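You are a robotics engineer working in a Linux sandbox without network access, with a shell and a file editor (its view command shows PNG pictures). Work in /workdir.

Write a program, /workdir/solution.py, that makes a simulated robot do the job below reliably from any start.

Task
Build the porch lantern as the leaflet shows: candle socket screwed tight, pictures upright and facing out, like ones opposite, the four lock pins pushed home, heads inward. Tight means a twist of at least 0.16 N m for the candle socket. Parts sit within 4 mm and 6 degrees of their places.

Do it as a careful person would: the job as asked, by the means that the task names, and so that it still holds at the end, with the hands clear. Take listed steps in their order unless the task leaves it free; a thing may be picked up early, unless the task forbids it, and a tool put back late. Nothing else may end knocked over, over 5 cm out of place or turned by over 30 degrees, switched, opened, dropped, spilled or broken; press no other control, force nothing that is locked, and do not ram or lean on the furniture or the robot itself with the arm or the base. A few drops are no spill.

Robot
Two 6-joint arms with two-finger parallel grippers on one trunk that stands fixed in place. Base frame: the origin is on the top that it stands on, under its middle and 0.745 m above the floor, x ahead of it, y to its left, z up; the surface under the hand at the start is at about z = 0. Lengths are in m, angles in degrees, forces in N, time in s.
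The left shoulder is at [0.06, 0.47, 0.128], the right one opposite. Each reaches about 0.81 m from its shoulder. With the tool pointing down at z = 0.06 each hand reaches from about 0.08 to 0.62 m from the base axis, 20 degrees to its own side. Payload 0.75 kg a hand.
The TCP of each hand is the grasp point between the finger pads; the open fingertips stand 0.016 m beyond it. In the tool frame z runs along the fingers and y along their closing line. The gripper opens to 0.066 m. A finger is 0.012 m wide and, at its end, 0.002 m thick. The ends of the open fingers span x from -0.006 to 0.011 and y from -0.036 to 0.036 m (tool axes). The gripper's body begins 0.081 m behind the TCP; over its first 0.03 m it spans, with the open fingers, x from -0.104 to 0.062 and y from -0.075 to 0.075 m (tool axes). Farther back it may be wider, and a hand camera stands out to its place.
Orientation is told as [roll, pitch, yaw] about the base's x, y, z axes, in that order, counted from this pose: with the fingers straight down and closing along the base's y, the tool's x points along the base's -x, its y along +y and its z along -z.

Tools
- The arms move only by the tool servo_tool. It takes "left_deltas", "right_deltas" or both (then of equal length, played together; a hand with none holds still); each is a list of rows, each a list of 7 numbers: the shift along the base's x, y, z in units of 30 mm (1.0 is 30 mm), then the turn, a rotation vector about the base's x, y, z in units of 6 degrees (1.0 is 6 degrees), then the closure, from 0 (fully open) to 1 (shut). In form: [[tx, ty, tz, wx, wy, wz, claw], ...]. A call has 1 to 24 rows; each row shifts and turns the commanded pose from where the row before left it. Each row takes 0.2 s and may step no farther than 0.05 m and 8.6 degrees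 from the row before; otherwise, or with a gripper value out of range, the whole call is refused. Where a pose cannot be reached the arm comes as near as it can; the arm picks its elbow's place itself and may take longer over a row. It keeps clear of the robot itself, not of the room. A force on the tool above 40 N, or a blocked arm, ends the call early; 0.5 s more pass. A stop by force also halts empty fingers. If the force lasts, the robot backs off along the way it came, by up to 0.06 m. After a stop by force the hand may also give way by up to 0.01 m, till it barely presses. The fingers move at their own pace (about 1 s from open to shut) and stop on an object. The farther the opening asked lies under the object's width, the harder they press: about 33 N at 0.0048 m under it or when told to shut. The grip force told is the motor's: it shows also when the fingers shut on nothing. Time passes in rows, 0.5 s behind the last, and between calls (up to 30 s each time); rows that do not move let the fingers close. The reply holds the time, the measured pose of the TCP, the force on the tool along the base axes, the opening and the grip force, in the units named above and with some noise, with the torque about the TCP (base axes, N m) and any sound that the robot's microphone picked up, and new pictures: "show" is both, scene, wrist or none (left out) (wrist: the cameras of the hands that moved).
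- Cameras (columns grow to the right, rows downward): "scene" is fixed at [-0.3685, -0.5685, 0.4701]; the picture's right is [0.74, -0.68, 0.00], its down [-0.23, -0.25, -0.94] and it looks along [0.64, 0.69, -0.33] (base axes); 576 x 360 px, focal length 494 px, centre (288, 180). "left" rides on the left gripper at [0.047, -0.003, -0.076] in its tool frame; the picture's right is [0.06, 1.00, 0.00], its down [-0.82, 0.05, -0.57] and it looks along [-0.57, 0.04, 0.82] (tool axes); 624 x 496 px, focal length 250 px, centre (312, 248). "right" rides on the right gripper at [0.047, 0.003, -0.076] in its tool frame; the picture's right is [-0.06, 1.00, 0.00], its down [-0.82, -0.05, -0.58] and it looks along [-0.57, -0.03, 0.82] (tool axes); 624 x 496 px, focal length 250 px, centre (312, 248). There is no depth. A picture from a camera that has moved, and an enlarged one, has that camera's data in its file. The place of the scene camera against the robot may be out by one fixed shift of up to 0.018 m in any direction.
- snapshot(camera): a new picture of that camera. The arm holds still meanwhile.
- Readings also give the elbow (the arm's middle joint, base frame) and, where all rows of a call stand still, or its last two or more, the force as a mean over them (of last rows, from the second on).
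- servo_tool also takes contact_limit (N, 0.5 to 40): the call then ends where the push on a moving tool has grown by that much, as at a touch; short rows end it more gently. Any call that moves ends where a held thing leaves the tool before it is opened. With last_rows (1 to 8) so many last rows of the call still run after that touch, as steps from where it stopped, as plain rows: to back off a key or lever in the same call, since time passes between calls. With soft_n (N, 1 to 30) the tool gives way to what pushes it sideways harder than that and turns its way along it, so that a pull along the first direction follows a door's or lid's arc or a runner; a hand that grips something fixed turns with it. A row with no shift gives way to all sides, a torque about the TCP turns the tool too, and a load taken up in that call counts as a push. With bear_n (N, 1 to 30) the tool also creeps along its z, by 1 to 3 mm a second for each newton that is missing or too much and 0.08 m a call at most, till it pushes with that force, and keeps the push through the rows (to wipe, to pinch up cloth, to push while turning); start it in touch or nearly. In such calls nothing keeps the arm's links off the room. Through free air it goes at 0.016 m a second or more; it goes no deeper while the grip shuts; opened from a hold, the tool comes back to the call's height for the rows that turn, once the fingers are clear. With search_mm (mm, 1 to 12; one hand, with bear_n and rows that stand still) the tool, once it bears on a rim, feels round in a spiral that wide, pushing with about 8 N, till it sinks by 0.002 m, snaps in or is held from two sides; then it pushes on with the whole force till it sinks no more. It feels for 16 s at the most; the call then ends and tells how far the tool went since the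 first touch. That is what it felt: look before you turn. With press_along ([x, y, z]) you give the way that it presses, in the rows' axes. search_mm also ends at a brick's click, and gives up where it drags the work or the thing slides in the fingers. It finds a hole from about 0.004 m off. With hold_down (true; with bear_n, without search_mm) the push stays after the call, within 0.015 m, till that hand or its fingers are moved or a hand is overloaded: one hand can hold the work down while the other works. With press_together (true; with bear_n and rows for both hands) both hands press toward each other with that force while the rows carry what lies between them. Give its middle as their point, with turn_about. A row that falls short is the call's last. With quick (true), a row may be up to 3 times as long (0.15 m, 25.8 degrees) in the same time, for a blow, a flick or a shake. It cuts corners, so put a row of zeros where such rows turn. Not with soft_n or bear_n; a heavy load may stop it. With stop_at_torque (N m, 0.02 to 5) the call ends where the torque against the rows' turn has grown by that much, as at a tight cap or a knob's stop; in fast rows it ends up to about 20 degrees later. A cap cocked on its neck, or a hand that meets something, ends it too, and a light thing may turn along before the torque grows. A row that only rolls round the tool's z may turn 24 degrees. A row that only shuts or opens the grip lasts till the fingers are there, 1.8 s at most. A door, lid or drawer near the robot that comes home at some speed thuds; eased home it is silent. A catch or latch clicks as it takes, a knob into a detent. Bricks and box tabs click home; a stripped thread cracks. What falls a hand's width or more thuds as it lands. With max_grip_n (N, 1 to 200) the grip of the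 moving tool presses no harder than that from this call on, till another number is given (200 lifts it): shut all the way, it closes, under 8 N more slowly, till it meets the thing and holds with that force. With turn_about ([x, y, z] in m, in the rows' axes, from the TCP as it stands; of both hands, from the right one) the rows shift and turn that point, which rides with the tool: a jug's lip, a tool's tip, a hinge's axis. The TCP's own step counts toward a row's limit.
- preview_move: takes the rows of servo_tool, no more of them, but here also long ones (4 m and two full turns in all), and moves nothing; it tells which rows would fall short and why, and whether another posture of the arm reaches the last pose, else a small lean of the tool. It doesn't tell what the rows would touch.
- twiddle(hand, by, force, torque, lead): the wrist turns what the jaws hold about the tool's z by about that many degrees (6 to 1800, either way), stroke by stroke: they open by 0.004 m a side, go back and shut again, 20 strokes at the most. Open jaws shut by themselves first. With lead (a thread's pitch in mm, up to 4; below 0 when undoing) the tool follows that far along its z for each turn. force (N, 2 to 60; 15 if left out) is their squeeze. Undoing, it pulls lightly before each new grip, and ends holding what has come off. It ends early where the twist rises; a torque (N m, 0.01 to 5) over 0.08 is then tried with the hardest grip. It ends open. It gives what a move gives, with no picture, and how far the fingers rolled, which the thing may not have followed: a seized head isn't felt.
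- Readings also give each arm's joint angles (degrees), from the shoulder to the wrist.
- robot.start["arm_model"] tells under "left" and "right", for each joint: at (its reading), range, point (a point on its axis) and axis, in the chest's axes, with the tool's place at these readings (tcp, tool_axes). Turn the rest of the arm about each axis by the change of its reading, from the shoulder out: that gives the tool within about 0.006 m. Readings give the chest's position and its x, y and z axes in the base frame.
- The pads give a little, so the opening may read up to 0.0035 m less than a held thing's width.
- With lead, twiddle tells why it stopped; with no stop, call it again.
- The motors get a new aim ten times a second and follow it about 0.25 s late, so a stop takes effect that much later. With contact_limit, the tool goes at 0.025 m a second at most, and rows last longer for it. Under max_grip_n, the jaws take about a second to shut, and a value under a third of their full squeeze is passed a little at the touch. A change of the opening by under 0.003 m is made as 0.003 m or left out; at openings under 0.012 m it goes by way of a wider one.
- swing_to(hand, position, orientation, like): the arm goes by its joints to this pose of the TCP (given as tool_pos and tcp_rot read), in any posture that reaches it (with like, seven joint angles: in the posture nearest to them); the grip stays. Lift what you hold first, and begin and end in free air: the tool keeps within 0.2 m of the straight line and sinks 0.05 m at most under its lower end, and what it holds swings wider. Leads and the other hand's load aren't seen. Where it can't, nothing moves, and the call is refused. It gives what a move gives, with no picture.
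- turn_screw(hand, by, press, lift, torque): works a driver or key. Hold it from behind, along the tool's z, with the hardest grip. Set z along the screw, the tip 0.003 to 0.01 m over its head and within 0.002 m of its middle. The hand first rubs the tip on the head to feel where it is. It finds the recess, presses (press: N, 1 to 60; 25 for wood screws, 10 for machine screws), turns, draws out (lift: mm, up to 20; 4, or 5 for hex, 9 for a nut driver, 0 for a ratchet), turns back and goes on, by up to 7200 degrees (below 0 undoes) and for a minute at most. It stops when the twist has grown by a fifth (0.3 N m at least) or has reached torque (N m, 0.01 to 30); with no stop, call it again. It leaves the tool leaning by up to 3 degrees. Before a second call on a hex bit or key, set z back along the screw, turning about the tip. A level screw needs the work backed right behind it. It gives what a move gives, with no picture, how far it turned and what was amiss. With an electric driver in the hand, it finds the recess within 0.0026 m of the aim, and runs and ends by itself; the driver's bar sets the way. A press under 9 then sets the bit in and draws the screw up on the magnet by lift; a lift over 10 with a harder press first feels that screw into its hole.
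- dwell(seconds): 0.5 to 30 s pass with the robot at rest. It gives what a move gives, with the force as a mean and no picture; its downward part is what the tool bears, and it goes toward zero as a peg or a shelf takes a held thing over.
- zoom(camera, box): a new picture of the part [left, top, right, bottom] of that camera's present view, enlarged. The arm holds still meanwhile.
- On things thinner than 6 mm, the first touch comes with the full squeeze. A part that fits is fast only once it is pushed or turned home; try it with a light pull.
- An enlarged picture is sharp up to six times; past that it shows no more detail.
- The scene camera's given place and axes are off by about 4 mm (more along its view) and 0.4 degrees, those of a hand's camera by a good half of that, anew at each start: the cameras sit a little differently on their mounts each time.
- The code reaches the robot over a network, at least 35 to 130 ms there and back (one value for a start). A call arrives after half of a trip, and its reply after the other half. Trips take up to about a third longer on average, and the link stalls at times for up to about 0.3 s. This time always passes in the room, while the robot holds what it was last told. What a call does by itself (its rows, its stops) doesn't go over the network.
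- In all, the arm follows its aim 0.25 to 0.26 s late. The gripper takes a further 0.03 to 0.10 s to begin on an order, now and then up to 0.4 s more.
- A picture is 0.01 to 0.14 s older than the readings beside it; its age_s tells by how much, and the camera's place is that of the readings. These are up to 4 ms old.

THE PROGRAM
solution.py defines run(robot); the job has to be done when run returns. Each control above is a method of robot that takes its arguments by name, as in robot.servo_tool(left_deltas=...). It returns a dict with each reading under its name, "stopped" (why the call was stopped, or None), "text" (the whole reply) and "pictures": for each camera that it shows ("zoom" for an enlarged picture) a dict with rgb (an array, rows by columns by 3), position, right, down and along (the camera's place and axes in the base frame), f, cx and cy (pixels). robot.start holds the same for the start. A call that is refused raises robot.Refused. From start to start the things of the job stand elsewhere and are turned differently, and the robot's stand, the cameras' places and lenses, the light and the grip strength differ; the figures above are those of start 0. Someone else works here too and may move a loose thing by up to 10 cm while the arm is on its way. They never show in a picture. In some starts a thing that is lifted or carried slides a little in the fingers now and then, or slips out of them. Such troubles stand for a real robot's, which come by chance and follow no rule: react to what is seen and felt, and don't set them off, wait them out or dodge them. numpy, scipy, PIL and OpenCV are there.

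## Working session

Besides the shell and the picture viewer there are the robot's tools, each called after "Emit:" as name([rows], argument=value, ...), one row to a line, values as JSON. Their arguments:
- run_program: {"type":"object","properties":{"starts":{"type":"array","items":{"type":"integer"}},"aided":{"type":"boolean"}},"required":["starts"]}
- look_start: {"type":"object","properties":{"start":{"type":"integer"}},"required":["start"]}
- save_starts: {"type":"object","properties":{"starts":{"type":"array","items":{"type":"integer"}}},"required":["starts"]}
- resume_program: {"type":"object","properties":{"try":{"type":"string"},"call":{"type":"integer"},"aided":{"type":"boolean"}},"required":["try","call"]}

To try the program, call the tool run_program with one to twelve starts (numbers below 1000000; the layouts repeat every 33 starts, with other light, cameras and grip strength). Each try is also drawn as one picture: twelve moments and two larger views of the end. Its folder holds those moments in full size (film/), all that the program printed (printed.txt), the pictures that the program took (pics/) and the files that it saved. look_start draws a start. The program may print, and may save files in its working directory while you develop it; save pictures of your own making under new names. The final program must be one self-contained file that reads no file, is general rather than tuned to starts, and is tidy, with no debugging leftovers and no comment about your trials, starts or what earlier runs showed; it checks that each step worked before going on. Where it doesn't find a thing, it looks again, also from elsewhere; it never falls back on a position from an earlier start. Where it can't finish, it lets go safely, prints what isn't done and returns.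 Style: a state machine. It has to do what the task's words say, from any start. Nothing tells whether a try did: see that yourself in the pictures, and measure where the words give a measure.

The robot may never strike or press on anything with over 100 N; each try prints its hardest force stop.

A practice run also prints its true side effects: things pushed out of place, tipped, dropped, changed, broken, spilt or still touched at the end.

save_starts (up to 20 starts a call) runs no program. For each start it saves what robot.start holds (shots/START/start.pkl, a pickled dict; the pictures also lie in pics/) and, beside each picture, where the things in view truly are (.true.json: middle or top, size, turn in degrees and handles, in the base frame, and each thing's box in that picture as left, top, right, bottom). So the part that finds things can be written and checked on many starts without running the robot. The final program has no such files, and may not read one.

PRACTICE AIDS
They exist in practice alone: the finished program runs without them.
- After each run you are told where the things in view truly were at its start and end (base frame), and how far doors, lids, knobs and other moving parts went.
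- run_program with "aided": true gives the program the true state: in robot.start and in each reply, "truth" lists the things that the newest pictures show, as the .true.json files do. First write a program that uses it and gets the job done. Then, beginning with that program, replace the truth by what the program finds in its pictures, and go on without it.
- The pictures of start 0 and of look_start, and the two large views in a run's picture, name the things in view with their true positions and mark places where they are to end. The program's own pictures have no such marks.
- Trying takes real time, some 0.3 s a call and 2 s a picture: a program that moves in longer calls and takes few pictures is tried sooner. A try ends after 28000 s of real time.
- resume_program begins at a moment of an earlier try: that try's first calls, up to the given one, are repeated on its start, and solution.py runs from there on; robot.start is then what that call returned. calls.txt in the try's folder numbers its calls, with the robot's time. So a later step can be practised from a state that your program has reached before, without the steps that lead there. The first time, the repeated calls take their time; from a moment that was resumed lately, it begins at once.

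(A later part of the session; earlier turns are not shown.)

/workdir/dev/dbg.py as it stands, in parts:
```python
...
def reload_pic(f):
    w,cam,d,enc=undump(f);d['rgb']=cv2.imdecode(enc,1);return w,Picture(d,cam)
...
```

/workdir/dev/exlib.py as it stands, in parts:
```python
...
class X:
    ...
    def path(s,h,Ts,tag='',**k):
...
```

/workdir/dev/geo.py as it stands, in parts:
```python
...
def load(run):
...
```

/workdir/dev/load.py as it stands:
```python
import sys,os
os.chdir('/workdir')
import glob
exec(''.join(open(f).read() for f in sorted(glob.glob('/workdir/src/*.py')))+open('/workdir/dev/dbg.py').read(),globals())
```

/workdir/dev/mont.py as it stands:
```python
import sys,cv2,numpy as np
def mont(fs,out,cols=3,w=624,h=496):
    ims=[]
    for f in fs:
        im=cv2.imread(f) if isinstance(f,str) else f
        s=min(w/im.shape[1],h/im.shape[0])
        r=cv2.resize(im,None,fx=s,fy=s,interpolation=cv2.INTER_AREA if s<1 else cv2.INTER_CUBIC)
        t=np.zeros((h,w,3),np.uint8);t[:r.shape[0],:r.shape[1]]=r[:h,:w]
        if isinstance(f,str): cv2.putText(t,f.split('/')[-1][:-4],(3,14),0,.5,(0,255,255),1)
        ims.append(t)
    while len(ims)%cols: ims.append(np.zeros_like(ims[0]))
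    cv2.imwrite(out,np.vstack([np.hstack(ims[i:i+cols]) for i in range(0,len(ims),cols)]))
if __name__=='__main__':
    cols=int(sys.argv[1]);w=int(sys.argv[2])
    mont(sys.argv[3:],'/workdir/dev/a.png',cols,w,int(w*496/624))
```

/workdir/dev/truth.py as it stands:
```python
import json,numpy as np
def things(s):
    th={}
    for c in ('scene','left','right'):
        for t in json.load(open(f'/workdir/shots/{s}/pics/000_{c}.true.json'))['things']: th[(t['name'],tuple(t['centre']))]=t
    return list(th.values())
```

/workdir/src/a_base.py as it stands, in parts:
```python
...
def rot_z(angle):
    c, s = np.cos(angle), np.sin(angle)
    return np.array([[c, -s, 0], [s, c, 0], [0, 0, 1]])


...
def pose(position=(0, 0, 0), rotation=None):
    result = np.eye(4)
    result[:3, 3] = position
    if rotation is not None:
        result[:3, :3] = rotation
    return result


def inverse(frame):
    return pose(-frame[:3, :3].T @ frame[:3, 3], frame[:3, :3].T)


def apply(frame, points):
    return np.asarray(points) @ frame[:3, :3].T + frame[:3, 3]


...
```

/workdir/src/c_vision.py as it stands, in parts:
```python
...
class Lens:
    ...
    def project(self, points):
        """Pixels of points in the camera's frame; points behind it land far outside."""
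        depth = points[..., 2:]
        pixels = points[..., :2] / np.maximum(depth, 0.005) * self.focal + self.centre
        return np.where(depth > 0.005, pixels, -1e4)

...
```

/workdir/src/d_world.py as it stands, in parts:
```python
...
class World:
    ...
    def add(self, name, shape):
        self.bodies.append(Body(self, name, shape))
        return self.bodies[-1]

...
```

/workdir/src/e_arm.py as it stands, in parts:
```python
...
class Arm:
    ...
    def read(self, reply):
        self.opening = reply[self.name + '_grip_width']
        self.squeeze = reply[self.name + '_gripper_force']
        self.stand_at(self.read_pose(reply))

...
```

```bash
cd /workdir && head -40 runs/017_start0/printed.txt; python dev/mont.py 4 480 runs/017_start0/o0{01,02,04,08,14,18,19,23,28,32,35,36}.jpg
```

```text
[0 p0 0s] == calibrate real 0 cpu 0
[7 p1 13s] o001 left z1.0 
[7 p1 13s] left fit base 120 0.82 s1.2 2.3
[10 p2 23s] left fit base 349 0.87 s1.5 2.4
[13 p3 31s] left fit base 357 0.92 s0.8 0.7
[17 p4 40s] left fit base 378 0.81 s1.4 1.1
[22 p5 58s] left fit base 285 0.47 s2.3 2.0
[25 p6 68s] left fit base 315 0.85 s1.4 0.7
[27 p7 73s] left fit base 250 0.63 s1.1 0.4
[31 p8 86s] right fit base 284 0.89 s2.1 46.6
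[35 p9 100s] right fit base 316 0.85 s2.5 14.8
[38 p10 110s] right fit base 290 0.95 s2.4 6.5
[40 p11 116s] right fit base 364 0.88 s2.6 1.6
[43 p12 124s] right fit base 323 0.80 s2.1 1.2
[46 p13 133s] right fit base 346 0.86 s2.7 2.8
[46 p13 133s] == survey real 144 cpu 6
[48 p14 136s] o014 right z1.0 base 101 0.80 s1.7 1.4
[49 p15 136s] right fit panel0 154 0.98 s1.7 2.0
[52 p18 136s] right fit candle 124 0.60 s5.6 18.7
[53 p19 136s] right fit pin0 123 0.74 s2.1 3.1
[54 p20 136s] right fit pin1 85 0.56 s1.5 1.5
[55 p21 136s] right fit pin1 57 0.28 s3.4 BAD 4.6
[56 p22 136s] right fit pin1 64 0.65 s0.9 1.6
[58 p23 143s] o023 right z1.0 base 106 0.80 s1.7 2.0|pin1 14 0.76 s0.2 0.1
[58 p23 143s] right fit postholder 208 0.16 s1.9 BAD 7.9
[59 p24 143s] right fit panel1 150 0.98 s2.7 2.2
[60 p25 143s] right fit panel2 152 0.94 s1.3 3.3
[63 p28 143s] right fit socket 109 0.87 s1.7 1.4
[64 p29 143s] right fit pin2 124 0.62 s1.9 1.6
[66 p31 143s] right fit pin3 57 0.43 s1.7 BAD 1.8
[68 p32 150s] o032 right z1.0 base 88 0.73 s1.1 0.9|panel0 77 0.83 s1.3 0.9|panel1 80 0.68 s1.0 1.1|panel2 85 0.79 s1.2 0.8|candle 54 0.67 s2.5 1.1|socket 53 0.85 s1.3 0.7|pin0 19 0.67 s0.7 0.4|pin2 16 0.61 s0.7 0.3
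[68 p32 150s] right fit postholder 177 0.17 s1.1 BAD 8.9
[68 p32 150s] right fit postholder 169 0.20 s2.6 BAD 4.4
[69 p33 150s] right fit panel3 115 0.95 s1.9 3.3
[69 p33 150s] right fit frame 87 0.63 s2.0 3.3
[70 p34 150s] right fit pin3 61 0.59 s1.1 2.5
[73 p35 162s] o035 left z1.0 frame 171 0.69 s1.5 1.4
[76 p36 170s] o036 left z1.0 frame 124 0.86 s1.5 1.7|pin1 16 0.17 s0.9 BAD 1.1
[76 p36 170s] left fit postholder 146 0.68 s3.2 9.8
[76 p36 170s] left off [ 0.67  0.15 -0.58 -1.96 -0.62 -4.62] sh [-1.7  3.  -1.3 -0.2  0.2 -0. ] cam [-1.2  1.2 -0.4  0.  -0.1 -0.1]
```

View /workdir/runs/017_start0/film.png

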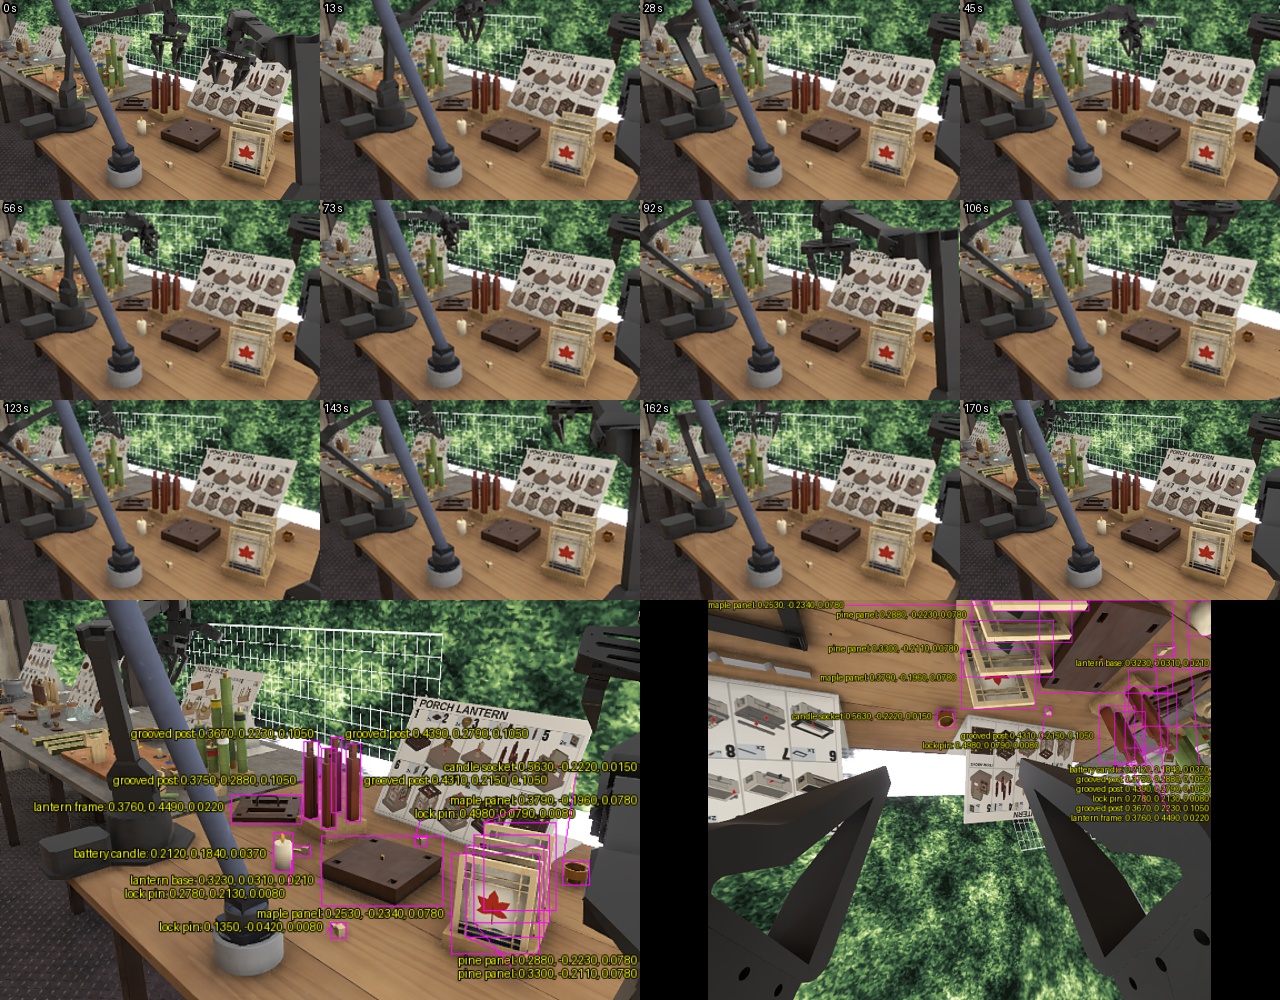

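View /workdir/dev/a.png

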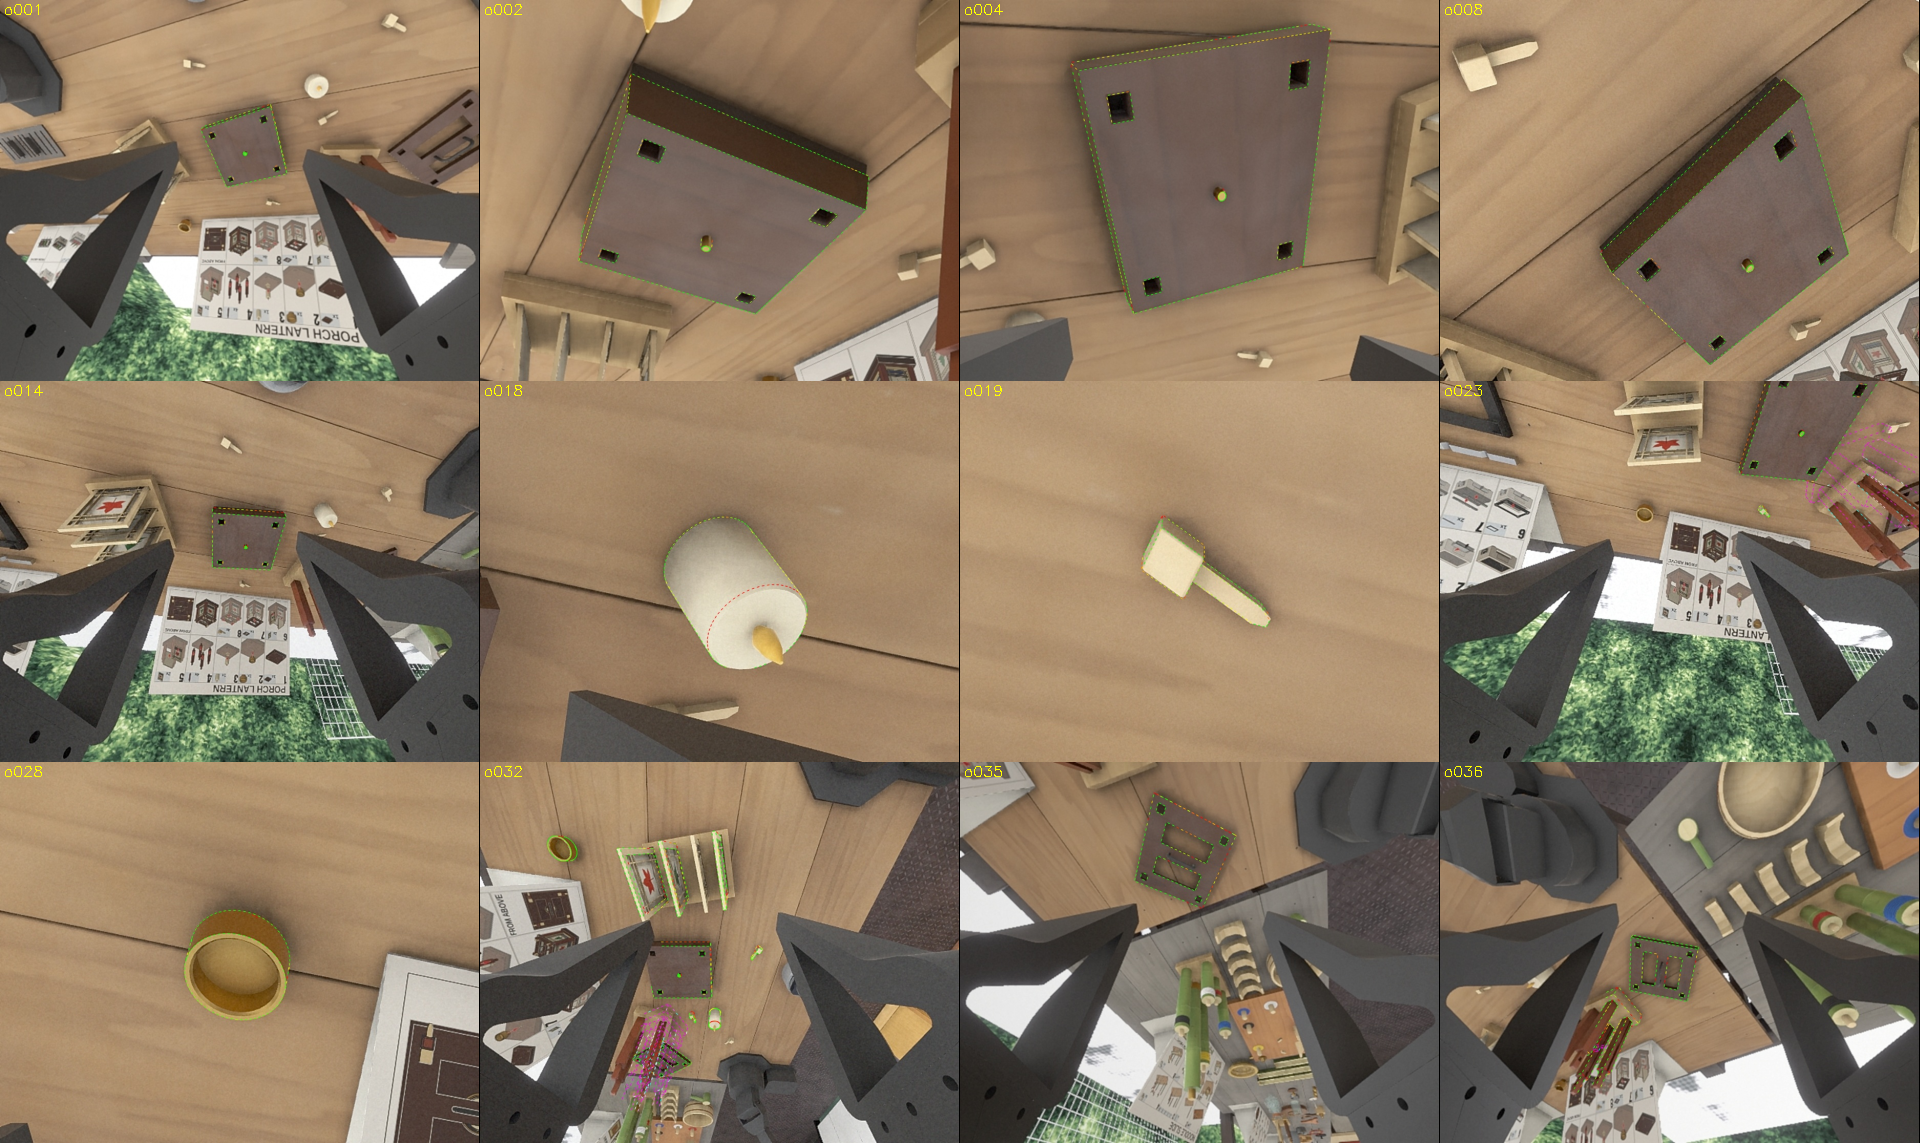

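```bash
cd /workdir && python - <<'E'
import sys;sys.path.insert(0,'dev')
from truth import *
for s in (0,5):
  seen=set()
  for t in things(s):
    if t['name'] in seen: continue
    seen.add(t['name']);print({k:v for k,v in t.items() if k!='box'})
E
cat dev/dims.py dev/geo.py; cat dev/o1.txt dev/o2.txt
```

```text
{'name': 'lantern base', 'centre': [0.323, 0.031, 0.021], 'size': [0.16, 0.16, 0.042], 'yaw': -172.0, 'tilt': 0, 'foot_top_z': [0.0, 0.042]}
{'name': 'battery candle', 'centre': [0.212, 0.184, 0.037], 'size': [0.034, 0.034, 0.073], 'yaw': -67.0, 'tilt': 0, 'foot_top_z': [0.0, 0.073]}
{'name': 'grooved post', 'centre': [0.375, 0.288, 0.105], 'size': [0.022, 0.022, 0.193], 'yaw': -97.0, 'tilt': 0, 'foot_top_z': [0.009, 0.202]}
{'name': 'lock pin', 'centre': [0.278, 0.213, 0.008], 'size': [0.04, 0.012, 0.016], 'yaw': -67.0, 'tilt': 0, 'foot_top_z': [0.0, 0.016]}
{'name': 'maple panel', 'centre': [0.253, -0.234, 0.078], 'size': [0.106, 0.005, 0.139], 'yaw': -73.0, 'tilt': 3, 'foot_top_z': [0.008, 0.147]}
{'name': 'pine panel', 'centre': [0.288, -0.223, 0.078], 'size': [0.106, 0.005, 0.139], 'yaw': -73.0, 'tilt': 3, 'foot_top_z': [0.008, 0.147]}
{'name': 'lantern frame', 'centre': [0.376, 0.449, 0.022], 'size': [0.152, 0.152, 0.044], 'yaw': 135.0, 'tilt': 0, 'foot_top_z': [0.0, 0.044]}
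{'name': 'candle socket', 'centre': [0.563, -0.222, 0.015], 'size': [0.042, 0.042, 0.03], 'yaw': 157.0, 'tilt': 0, 'foot_top_z': [0.0, 0.03]}
{'name': 'panel holder', 'centre': [0.313, -0.216, 0.013], 'size': [0.124, 0.164, 0.026], 'yaw': -73.0, 'tilt': 0, 'foot_top_z': [0.0, 0.026]}
{'name': 'lantern base', 'centre': [0.356, -0.011, 0.021], 'size': [0.16, 0.16, 0.042], 'yaw': -178.0, 'tilt': 0, 'foot_top_z': [0.0, 0.042]}
{'name': 'battery candle', 'centre': [0.217, 0.061, 0.037], 'size': [0.034, 0.034, 0.073], 'yaw': 68.0, 'tilt': 0, 'foot_top_z': [0.0, 0.073]}
{'name': 'grooved post', 'centre': [0.301, 0.286, 0.105], 'size': [0.022, 0.022, 0.193], 'yaw': -78.0, 'tilt': 0, 'foot_top_z': [0.009, 0.202]}
{'name': 'lock pin', 'centre': [0.186, 0.223, 0.008], 'size': [0.04, 0.012, 0.016], 'yaw': 107.0, 'tilt': 0, 'foot_top_z': [0.0, 0.016]}
{'name': 'maple panel', 'centre': [0.287, -0.243, 0.078], 'size': [0.106, 0.005, 0.139], 'yaw': -70.0, 'tilt': 3, 'foot_top_z': [0.008, 0.147]}
{'name': 'pine panel', 'centre': [0.322, -0.231, 0.078], 'size': [0.106, 0.005, 0.139], 'yaw': -70.0, 'tilt': 3, 'foot_top_z': [0.008, 0.147]}
{'name': 'lantern frame', 'centre': [0.383, 0.457, 0.022], 'size': [0.152, 0.152, 0.044], 'yaw': -91.0, 'tilt': 0, 'foot_top_z': [0.0, 0.044]}
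{'name': 'candle socket', 'centre': [0.178, 0.137, 0.015], 'size': [0.042, 0.042, 0.03], 'yaw': 78.0, 'tilt': 0, 'foot_top_z': [0.0, 0.03]}
{'name': 'post holder', 'centre': [0.34, 0.262, 0.016], 'size': [0.112, 0.112, 0.031], 'yaw': -78.0, 'tilt': 0, 'foot_top_z': [0.0, 0.031]}
exec(open('/workdir/dev/geo.py').read())
import inspect
P=load('007');Q=load('011');R6=load('006');B=bodies0()
kind=sys.argv[1];fn=globals()[kind+'_shape'];par={k:v.default for k,v in inspect.signature(fn).parameters.items()}
par.update(eval('dict('+(sys.argv[3] if len(sys.argv)>3 else '')+')'));SH[kind]=fn(**par)
pics={'post':['021','023','027','033'],'frame':['038','043'],'candle':['049'],'pin':['054','059','021'],'socket':['076','081','086'],'panel':['086','090'],'base':['065','070','049']}[kind]
cases=[(P[k],T,B) for k in pics for kk,T in B if kk==kind]
if kind=='base': cases+=[(p,B[[k for k,T in B].index('base')][1],B) for p in list(R6.values())[::3]]
if kind in('post','panel'):
    h,G,keys=('left',pose((.3672,.2232,.155),ns['tool'](-7,20)),['022','023','025','027']) if kind=='post' else ('right',pose((.2515,-.2345,.138),ns['tool'](107,20)),['062','063','065','068'])
    T0=min((T for k,T in B if k==kind),key=lambda T:norm(T[:2,3]-G[:2,3]))
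    for k in keys: T=ns['true_of'](h,ns['read_pose'](Q[k]['last'],h))@inverse(G)@T0;cases.append((Q[k],T,[(kind,T)]))
L=[]
for p,T,BB in cases:
    pic=Picture(p);oc=occluder(p,BB,T);rel=inverse(p['C'])@T;S=spread(2.5,[3,1.5,2]);f=fit_shape(pic,SH[kind],rel,S,oc)
    if f and f.support>.3: L.append([p,pic,oc,f.relative,rel,S])
def score(par,keep=False):
    sh=fn(**par);fs=[Fit(l[1],sh,l[4],l[5],l[2],l[3]) for l in L]
    if keep:
        for l,f in zip(L,fs): l[3]=f.relative
        return fs
    return sum(f.support*w for f,w in zip(fs,W))/sum(W)
W=[f.count*min(1,np.median(f.samples.scale)/3000) for f in score(par,True)]
for steps in ((-3,-2,-1,0,1,2,3),(-.6,-.3,0,.3,.6),(-.2,0,.2)):
    for k in sys.argv[2].split(','):
        sc=[score({**par,k:max(0,par[k]+d)}) if par[k]+d>.3 or k=='low' else 0 for d in steps];par[k]=round(par[k]+steps[int(np.argmax(sc))],2);score(par,True)
print(kind,par,round(score(par),3));ims=[]
fs=score(par,True);seen={}
for l,f in zip(L,fs): show(seen.setdefault(id(l[0]),canvas(l[0])),f)
print([round(f.support,2) for f in fs])
for i,im in enumerate(seen.values()): cv2.imwrite(f'/workdir/dev/d_{kind}{i}.png',im)
import sys,pickle,glob,json; sys.path.insert(0,'/workdir/dev')
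exec(open('/workdir/src/a_base.py').read()+open('/workdir/src/b_shapes.py').read())
np.set_printoptions(precision=3,suppress=True,linewidth=200)
from mont import mont
ns={};exec(open('/workdir/dev/kin.py').read()+open('/workdir/dev/exlib.py').read(),ns)
st=pickle.load(open('/workdir/shots/0/start.pkl','rb'))
def load(run):
    log=pickle.load(open(f'/workdir/runs/{run}_start0/log.pkl','rb'));fs=[f for f in sorted(glob.glob(f'/workdir/runs/{run}_start0/pics/*.png')) if '/000_' not in f]
    out={}
    for f,l in zip(fs,[l for l in log if l['pics']]):
        h=l['args']['camera'];p=dict(list(l['pics'].values())[0]);p['rgb']=cv2.imread(f)[:,:,::-1].copy();p['h']=h;p['last']=l['last']
        if h=='scene': p['C']=ns['campose'](p)
        else:
            M=inverse(ns['read_pose'](st,h))@ns['campose'](st['pictures'][h]);p['M']=M;p['C']=ns['true_of'](h,ns['campose'](p)@inverse(M))@M
        out[f.split('/')[-1][:3]]=p
    return out
def proj(p,M,X): Y=apply(M,X);return Y[...,:2]/Y[...,2:]*p['f']+[p['cx']-.5,p['cy']-.5]
def hull_edges(shape):
    E=[]
    for P in shape.planes:
        V=shape.corners[np.abs((shape.corners@P[:,:3].T+P[:,3]).max(1))<1e-6];P=np.unique(P,axis=0);on=np.abs(V@P[:,:3].T+P[:,3])<1e-6
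        E+=[(V[i],V[j]) for i in range(len(V)) for j in range(i) if (on[i]&on[j]).sum()>=2]
    return np.array(E)
def canvas(p,s=2,gamma=.7): return cv2.resize((255*(p['rgb'][:,:,::-1]/255.)**gamma).astype(np.uint8),None,fx=s,fy=s,interpolation=cv2.INTER_CUBIC)
def draw(im,p,M,E,col=(0,255,0),s=2):
    X,i=along(E,np.full(len(E),30));d=(E[i,1]-E[i,0])/60;ok=apply(M,X)[:,2]>.012
    for a,b in zip((proj(p,M,(X-d)[ok])+.5)*s-.5,(proj(p,M,(X+d)[ok])+.5)*s-.5): cv2.line(im,tuple((a*16).astype(int)),tuple((b*16).astype(int)),col,1,cv2.LINE_AA,4)
    return im
exec(open('/workdir/src/c_vision.py').read())
from truth import things
def show(im,fit,s=2):
    for u,n,m in zip(fit.samples.pixels,fit.samples.normals,fit.matches):
        t=np.array([n[1],-n[0]])*1.5;a,b=((u-t+.5)*s-.5)*16,((u+t+.5)*s-.5)*16
        cv2.line(im,tuple(a.astype(int)),tuple(b.astype(int)),(0,int(255*min(1,2*m)),int(255*min(1,2-2*m))),1,cv2.LINE_AA,4)
def bodies0():
    out=[]
    for t in things(0):
        n=t['name'];c=np.array(t['centre']);R=rot_z(t['yaw']*DEG);c[2]=t['foot_top_z'][0]
        k={'lantern base':'base','battery candle':'candle','grooved post':'post','lock pin':'pin','maple panel':'panel','pine panel':'panel','lantern frame':'frame','candle socket':'socket','panel holder':'rack','post holder':'holder'}[n]
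        T=pose(c,R@rot_z(np.pi*(k=='pin')))@pose({'post':(0,0,.022),'pin':(-.008,0,0)}.get(k,(0,0,0)));out.append((k,T))
    return out+[('holder',pose((.403,.251,0),rot_z(-97*DEG)))]
SH=dict(base=BASE,candle=CANDLE,post=POST,pin=PIN,panel=PANEL,frame=FRAME,socket=SOCKET,rack=PANEL_HOLDER,holder=POST_HOLDER)
def occluder(p,B,me):
    occ=[(inverse(p['C'])@T,SH[k],.5*MM) for k,T in B if T is not me]
    if p['h']!='scene':
        w=p['last'][p['h']+'_grip_width']
        for s in(1,-1): occ.append((inverse(p['M'])@pose((0,s*w/2,0),np.diag([1.,s,1])),FINGER,3*MM))
    def hidden(X,rel):
        Y=apply(rel,X);h=np.zeros(len(X),bool)
        for T,sh,m in occ: I=np.linalg.inv(T);h|=sh.blocks(apply(I,Y),I[:3,3],m)
        return h
    return hidden
post {'half': 11, 'body': 137.8, 'top': 169, 'foot': 22.3, 'tenon': 6, 'groove': 3.4, 'bevel': 1.4, 'hole': 3, 'hole_low': 11.7, 'hole_high': 19} 0.884
[np.float64(0.84), np.float64(0.91), np.float64(0.84), np.float64(0.9), np.float64(0.86), np.float64(1.0), np.float64(0.87), np.float64(0.87), np.float64(0.93), np.float64(0.73), np.float64(0.89), np.float64(0.96), np.float64(0.84), np.float64(0.88), np.float64(0.92)]
socket {'radius': 21, 'bore': 21, 'neck': 12, 'low': 13} 0.943
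[np.float64(0.98), np.float64(0.91), np.float64(0.94)]
candle {'radius': 17, 'height': 56} 0.561
[np.float64(0.56)]
<string>:122: RuntimeWarning: divide by zero encountered in divide
base {'half': 80, 'low': 8.7, 'mortise': 6.9, 'stud': 4} 0.82
[np.float64(0.78), np.float64(0.86), np.float64(0.89), np.float64(0.76), np.float64(0.83), np.float64(0.77), np.float64(0.85), np.float64(0.77), np.float64(0.74), np.float64(0.7), np.float64(0.81), np.float64(0.85), np.float64(0.88), np.float64(0.77), np.float64(0.81)]
frame {'half': 76, 'thick': 14.4, 'hole': 6.6, 'window': 46.1, 'bar': 12, 'bow': 22, 'top': 44} 0.899
[np.float64(0.9), np.float64(0.9)]
pin {'back': 13.6, 'half': 5.6, 'height': 17.2, 'shank': 2.5, 'low': 1, 'high': 6.8, 'taper': 22.6, 'tip': 1.1} 0.742
[np.float64(0.7), np.float64(0.79), np.float64(0.6)]
panel {'half': 53, 'thick': 2.5, 'height': 138.8, 'stile': 9, 'low': 10, 'high': 9.7} 0.822
[np.float64(0.77), np.float64(0.92), np.float64(0.95), np.float64(0.9), np.float64(0.96), np.float64(0.95), np.float64(0.74), np.float64(0.93), np.float64(0.77), np.float64(0.89), np.float64(0.8), np.float64(0.47)]
```

```bash
cd /workdir && cat > dev/t.py <<'E'
exec(open('/workdir/dev/load.py').read())
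from mont import mont
ims=[]
for k in (14,23,1):
    w,p=reload_pic(f'runs/017_start0/w{k:03d}.pkl');cv2.imwrite(f'dev/l{k}.png',cv2.resize(p.rgb[:,:,::-1],None,fx=2,fy=2,interpolation=cv2.INTER_CUBIC))
mont([f'shots/{s}/pics/000_scene.png' for s in range(1,13)],'dev/a.png',3,576,360)
E
cd dev && python t.py
```

```text
(no output)
```

View /workdir/dev/a.png

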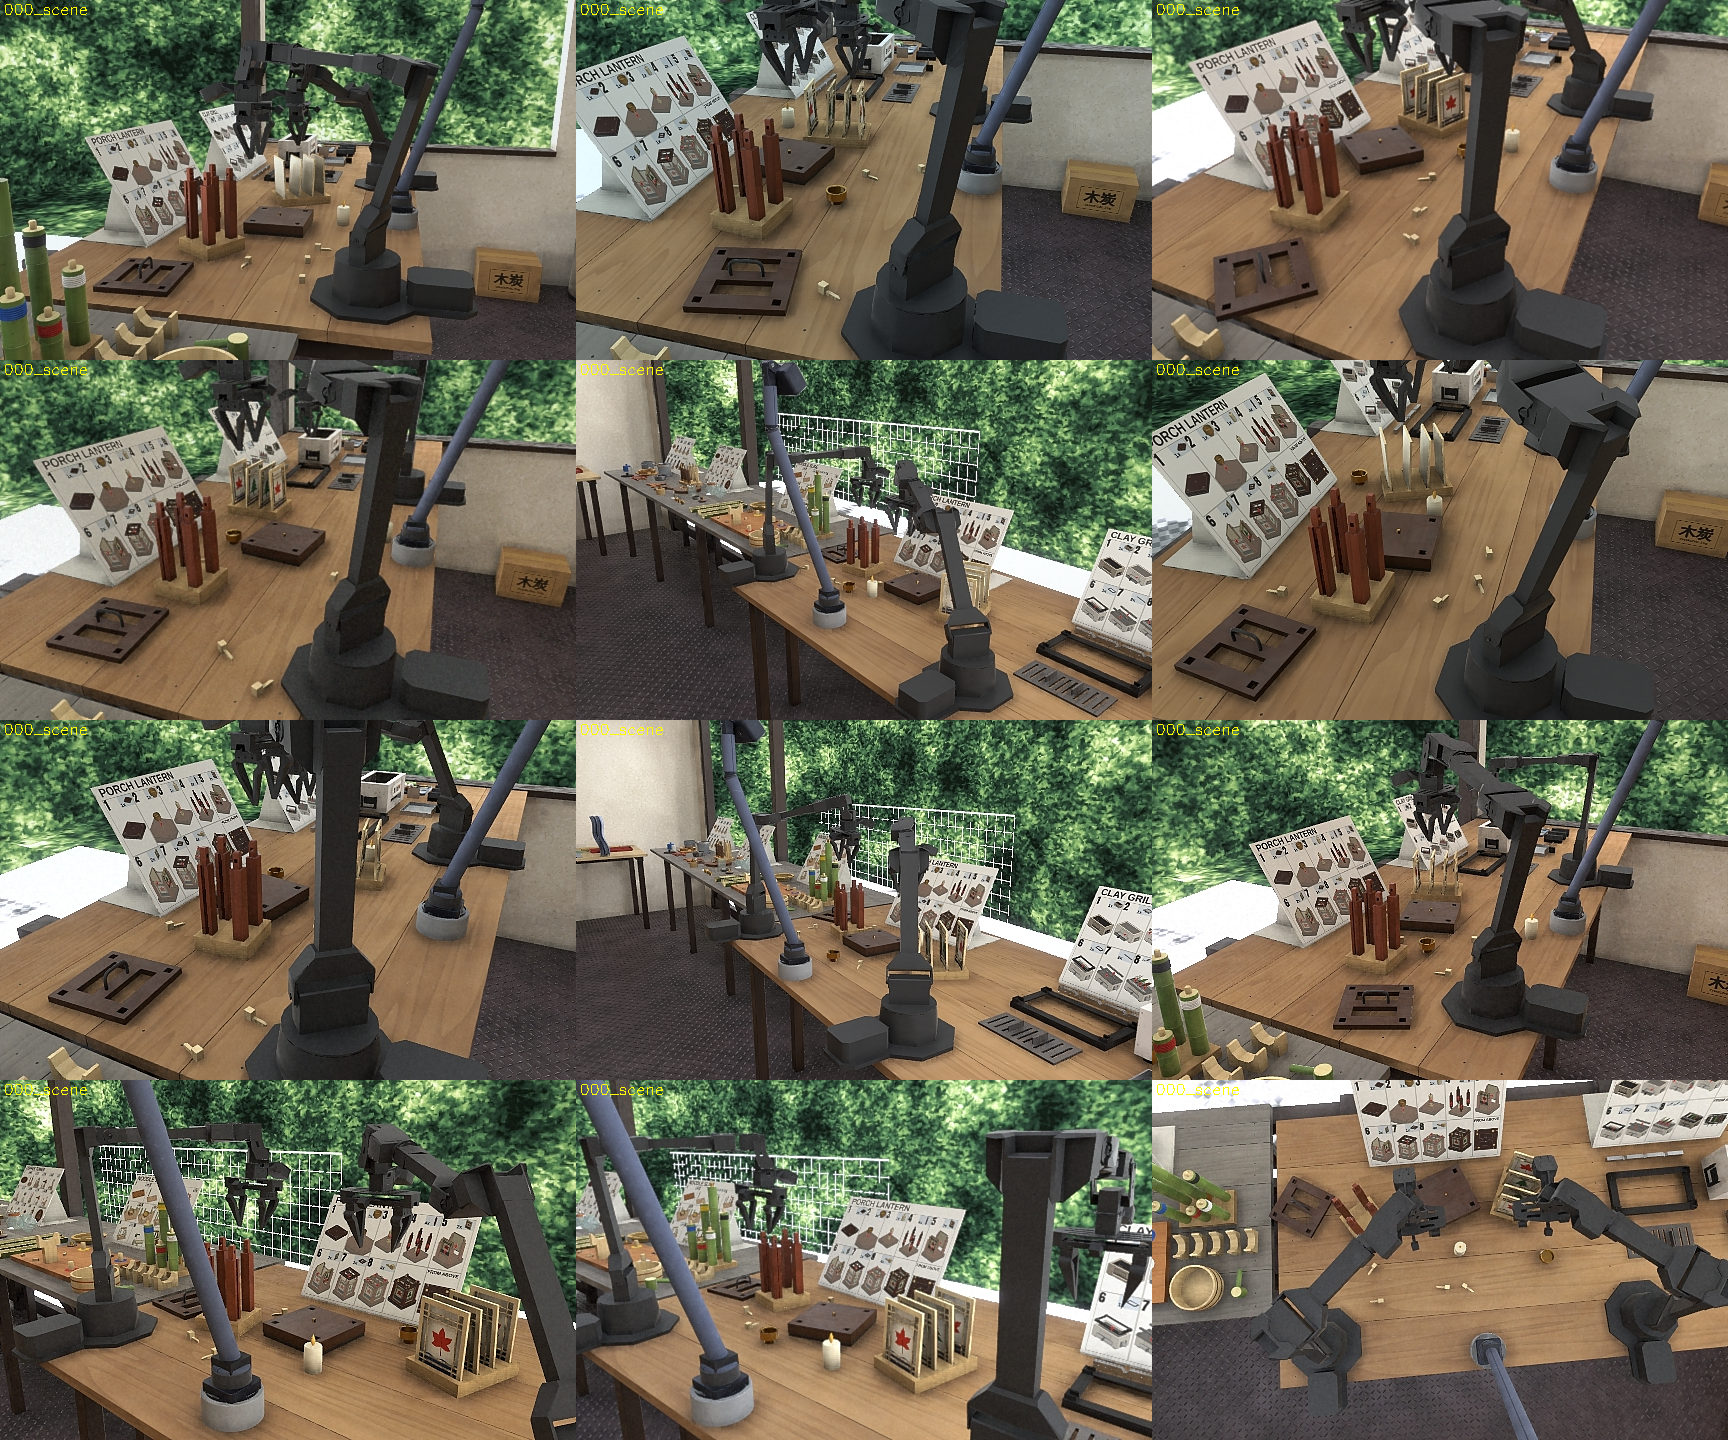

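View /workdir/dev/l14.png

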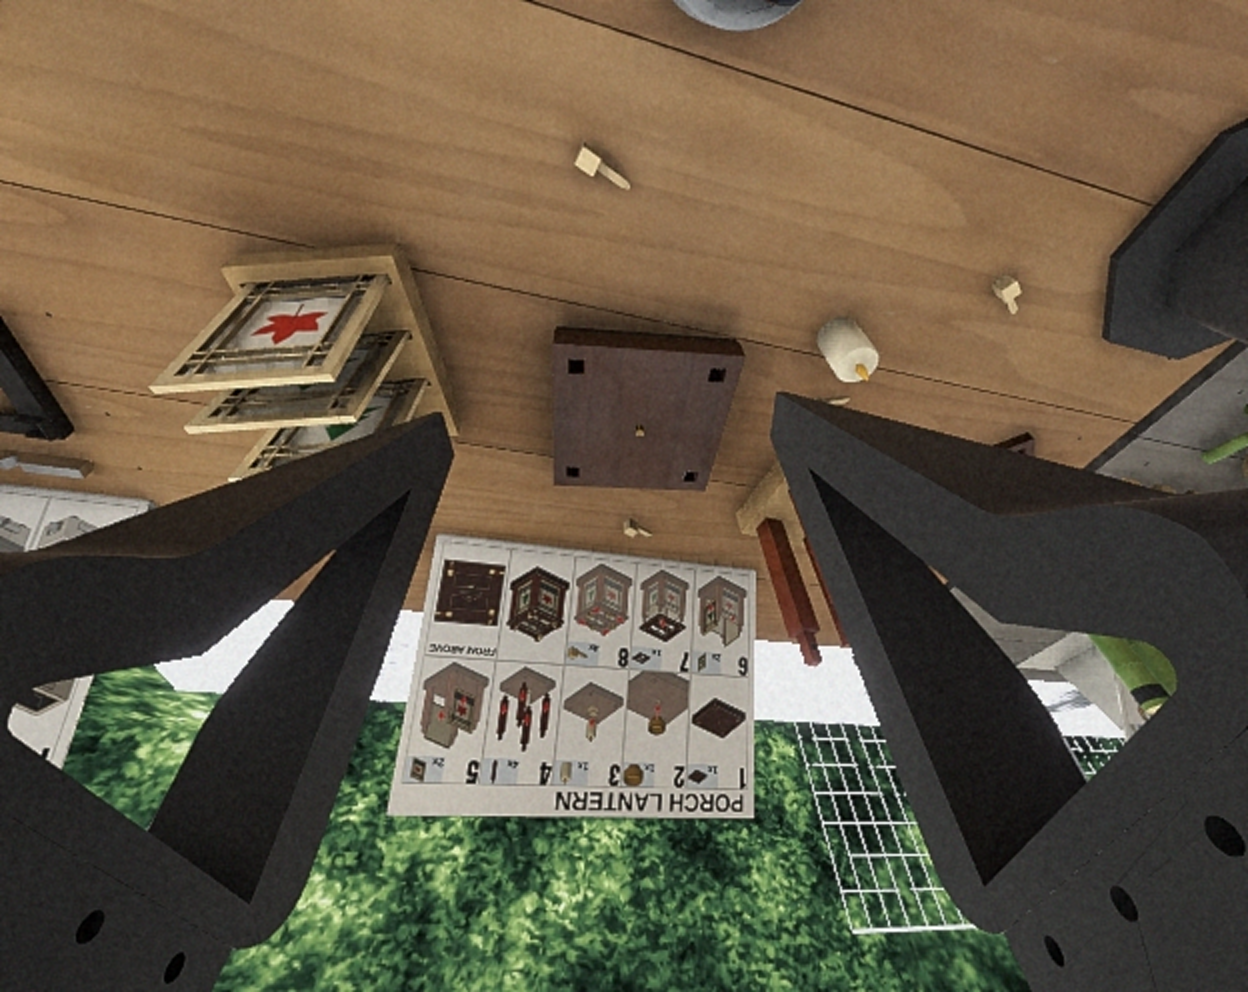

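```bash
cd /workdir && cat > dev/t.py <<'E'
exec(open('/workdir/dev/load.py').read())
from scipy.optimize import least_squares
w,p=reload_pic('runs/017_start0/w014.pkl');C=p.camera.pose()
px=np.array([(437,535),(756,570),(753,817),(389,815)])/2-.25
def pts(x): 
    T=pose((x[0],x[1],0),rot_z(x[2]));W,H,l=x[3:]
    return apply(T,[(0,-W/2,0),(0,W/2,0),(H*np.sin(l),W/2,H*np.cos(l)),(H*np.sin(l),-W/2,H*np.cos(l))])
r=least_squares(lambda x:(p.project(apply(inverse(C),pts(x)))-px).ravel(),[.55,0,0,.4,.3,.5]);print(r.x.round(4)*[1e3,1e3,57.3,1e3,1e3,57.3],r.fun)
E
cd dev && python t.py
```

```text
[564.9   52.1    1.15 424.5  306.3   30.54] [ 0.06  0.23  0.06 -0.25 -0.03  0.39 -0.07 -0.35]
```

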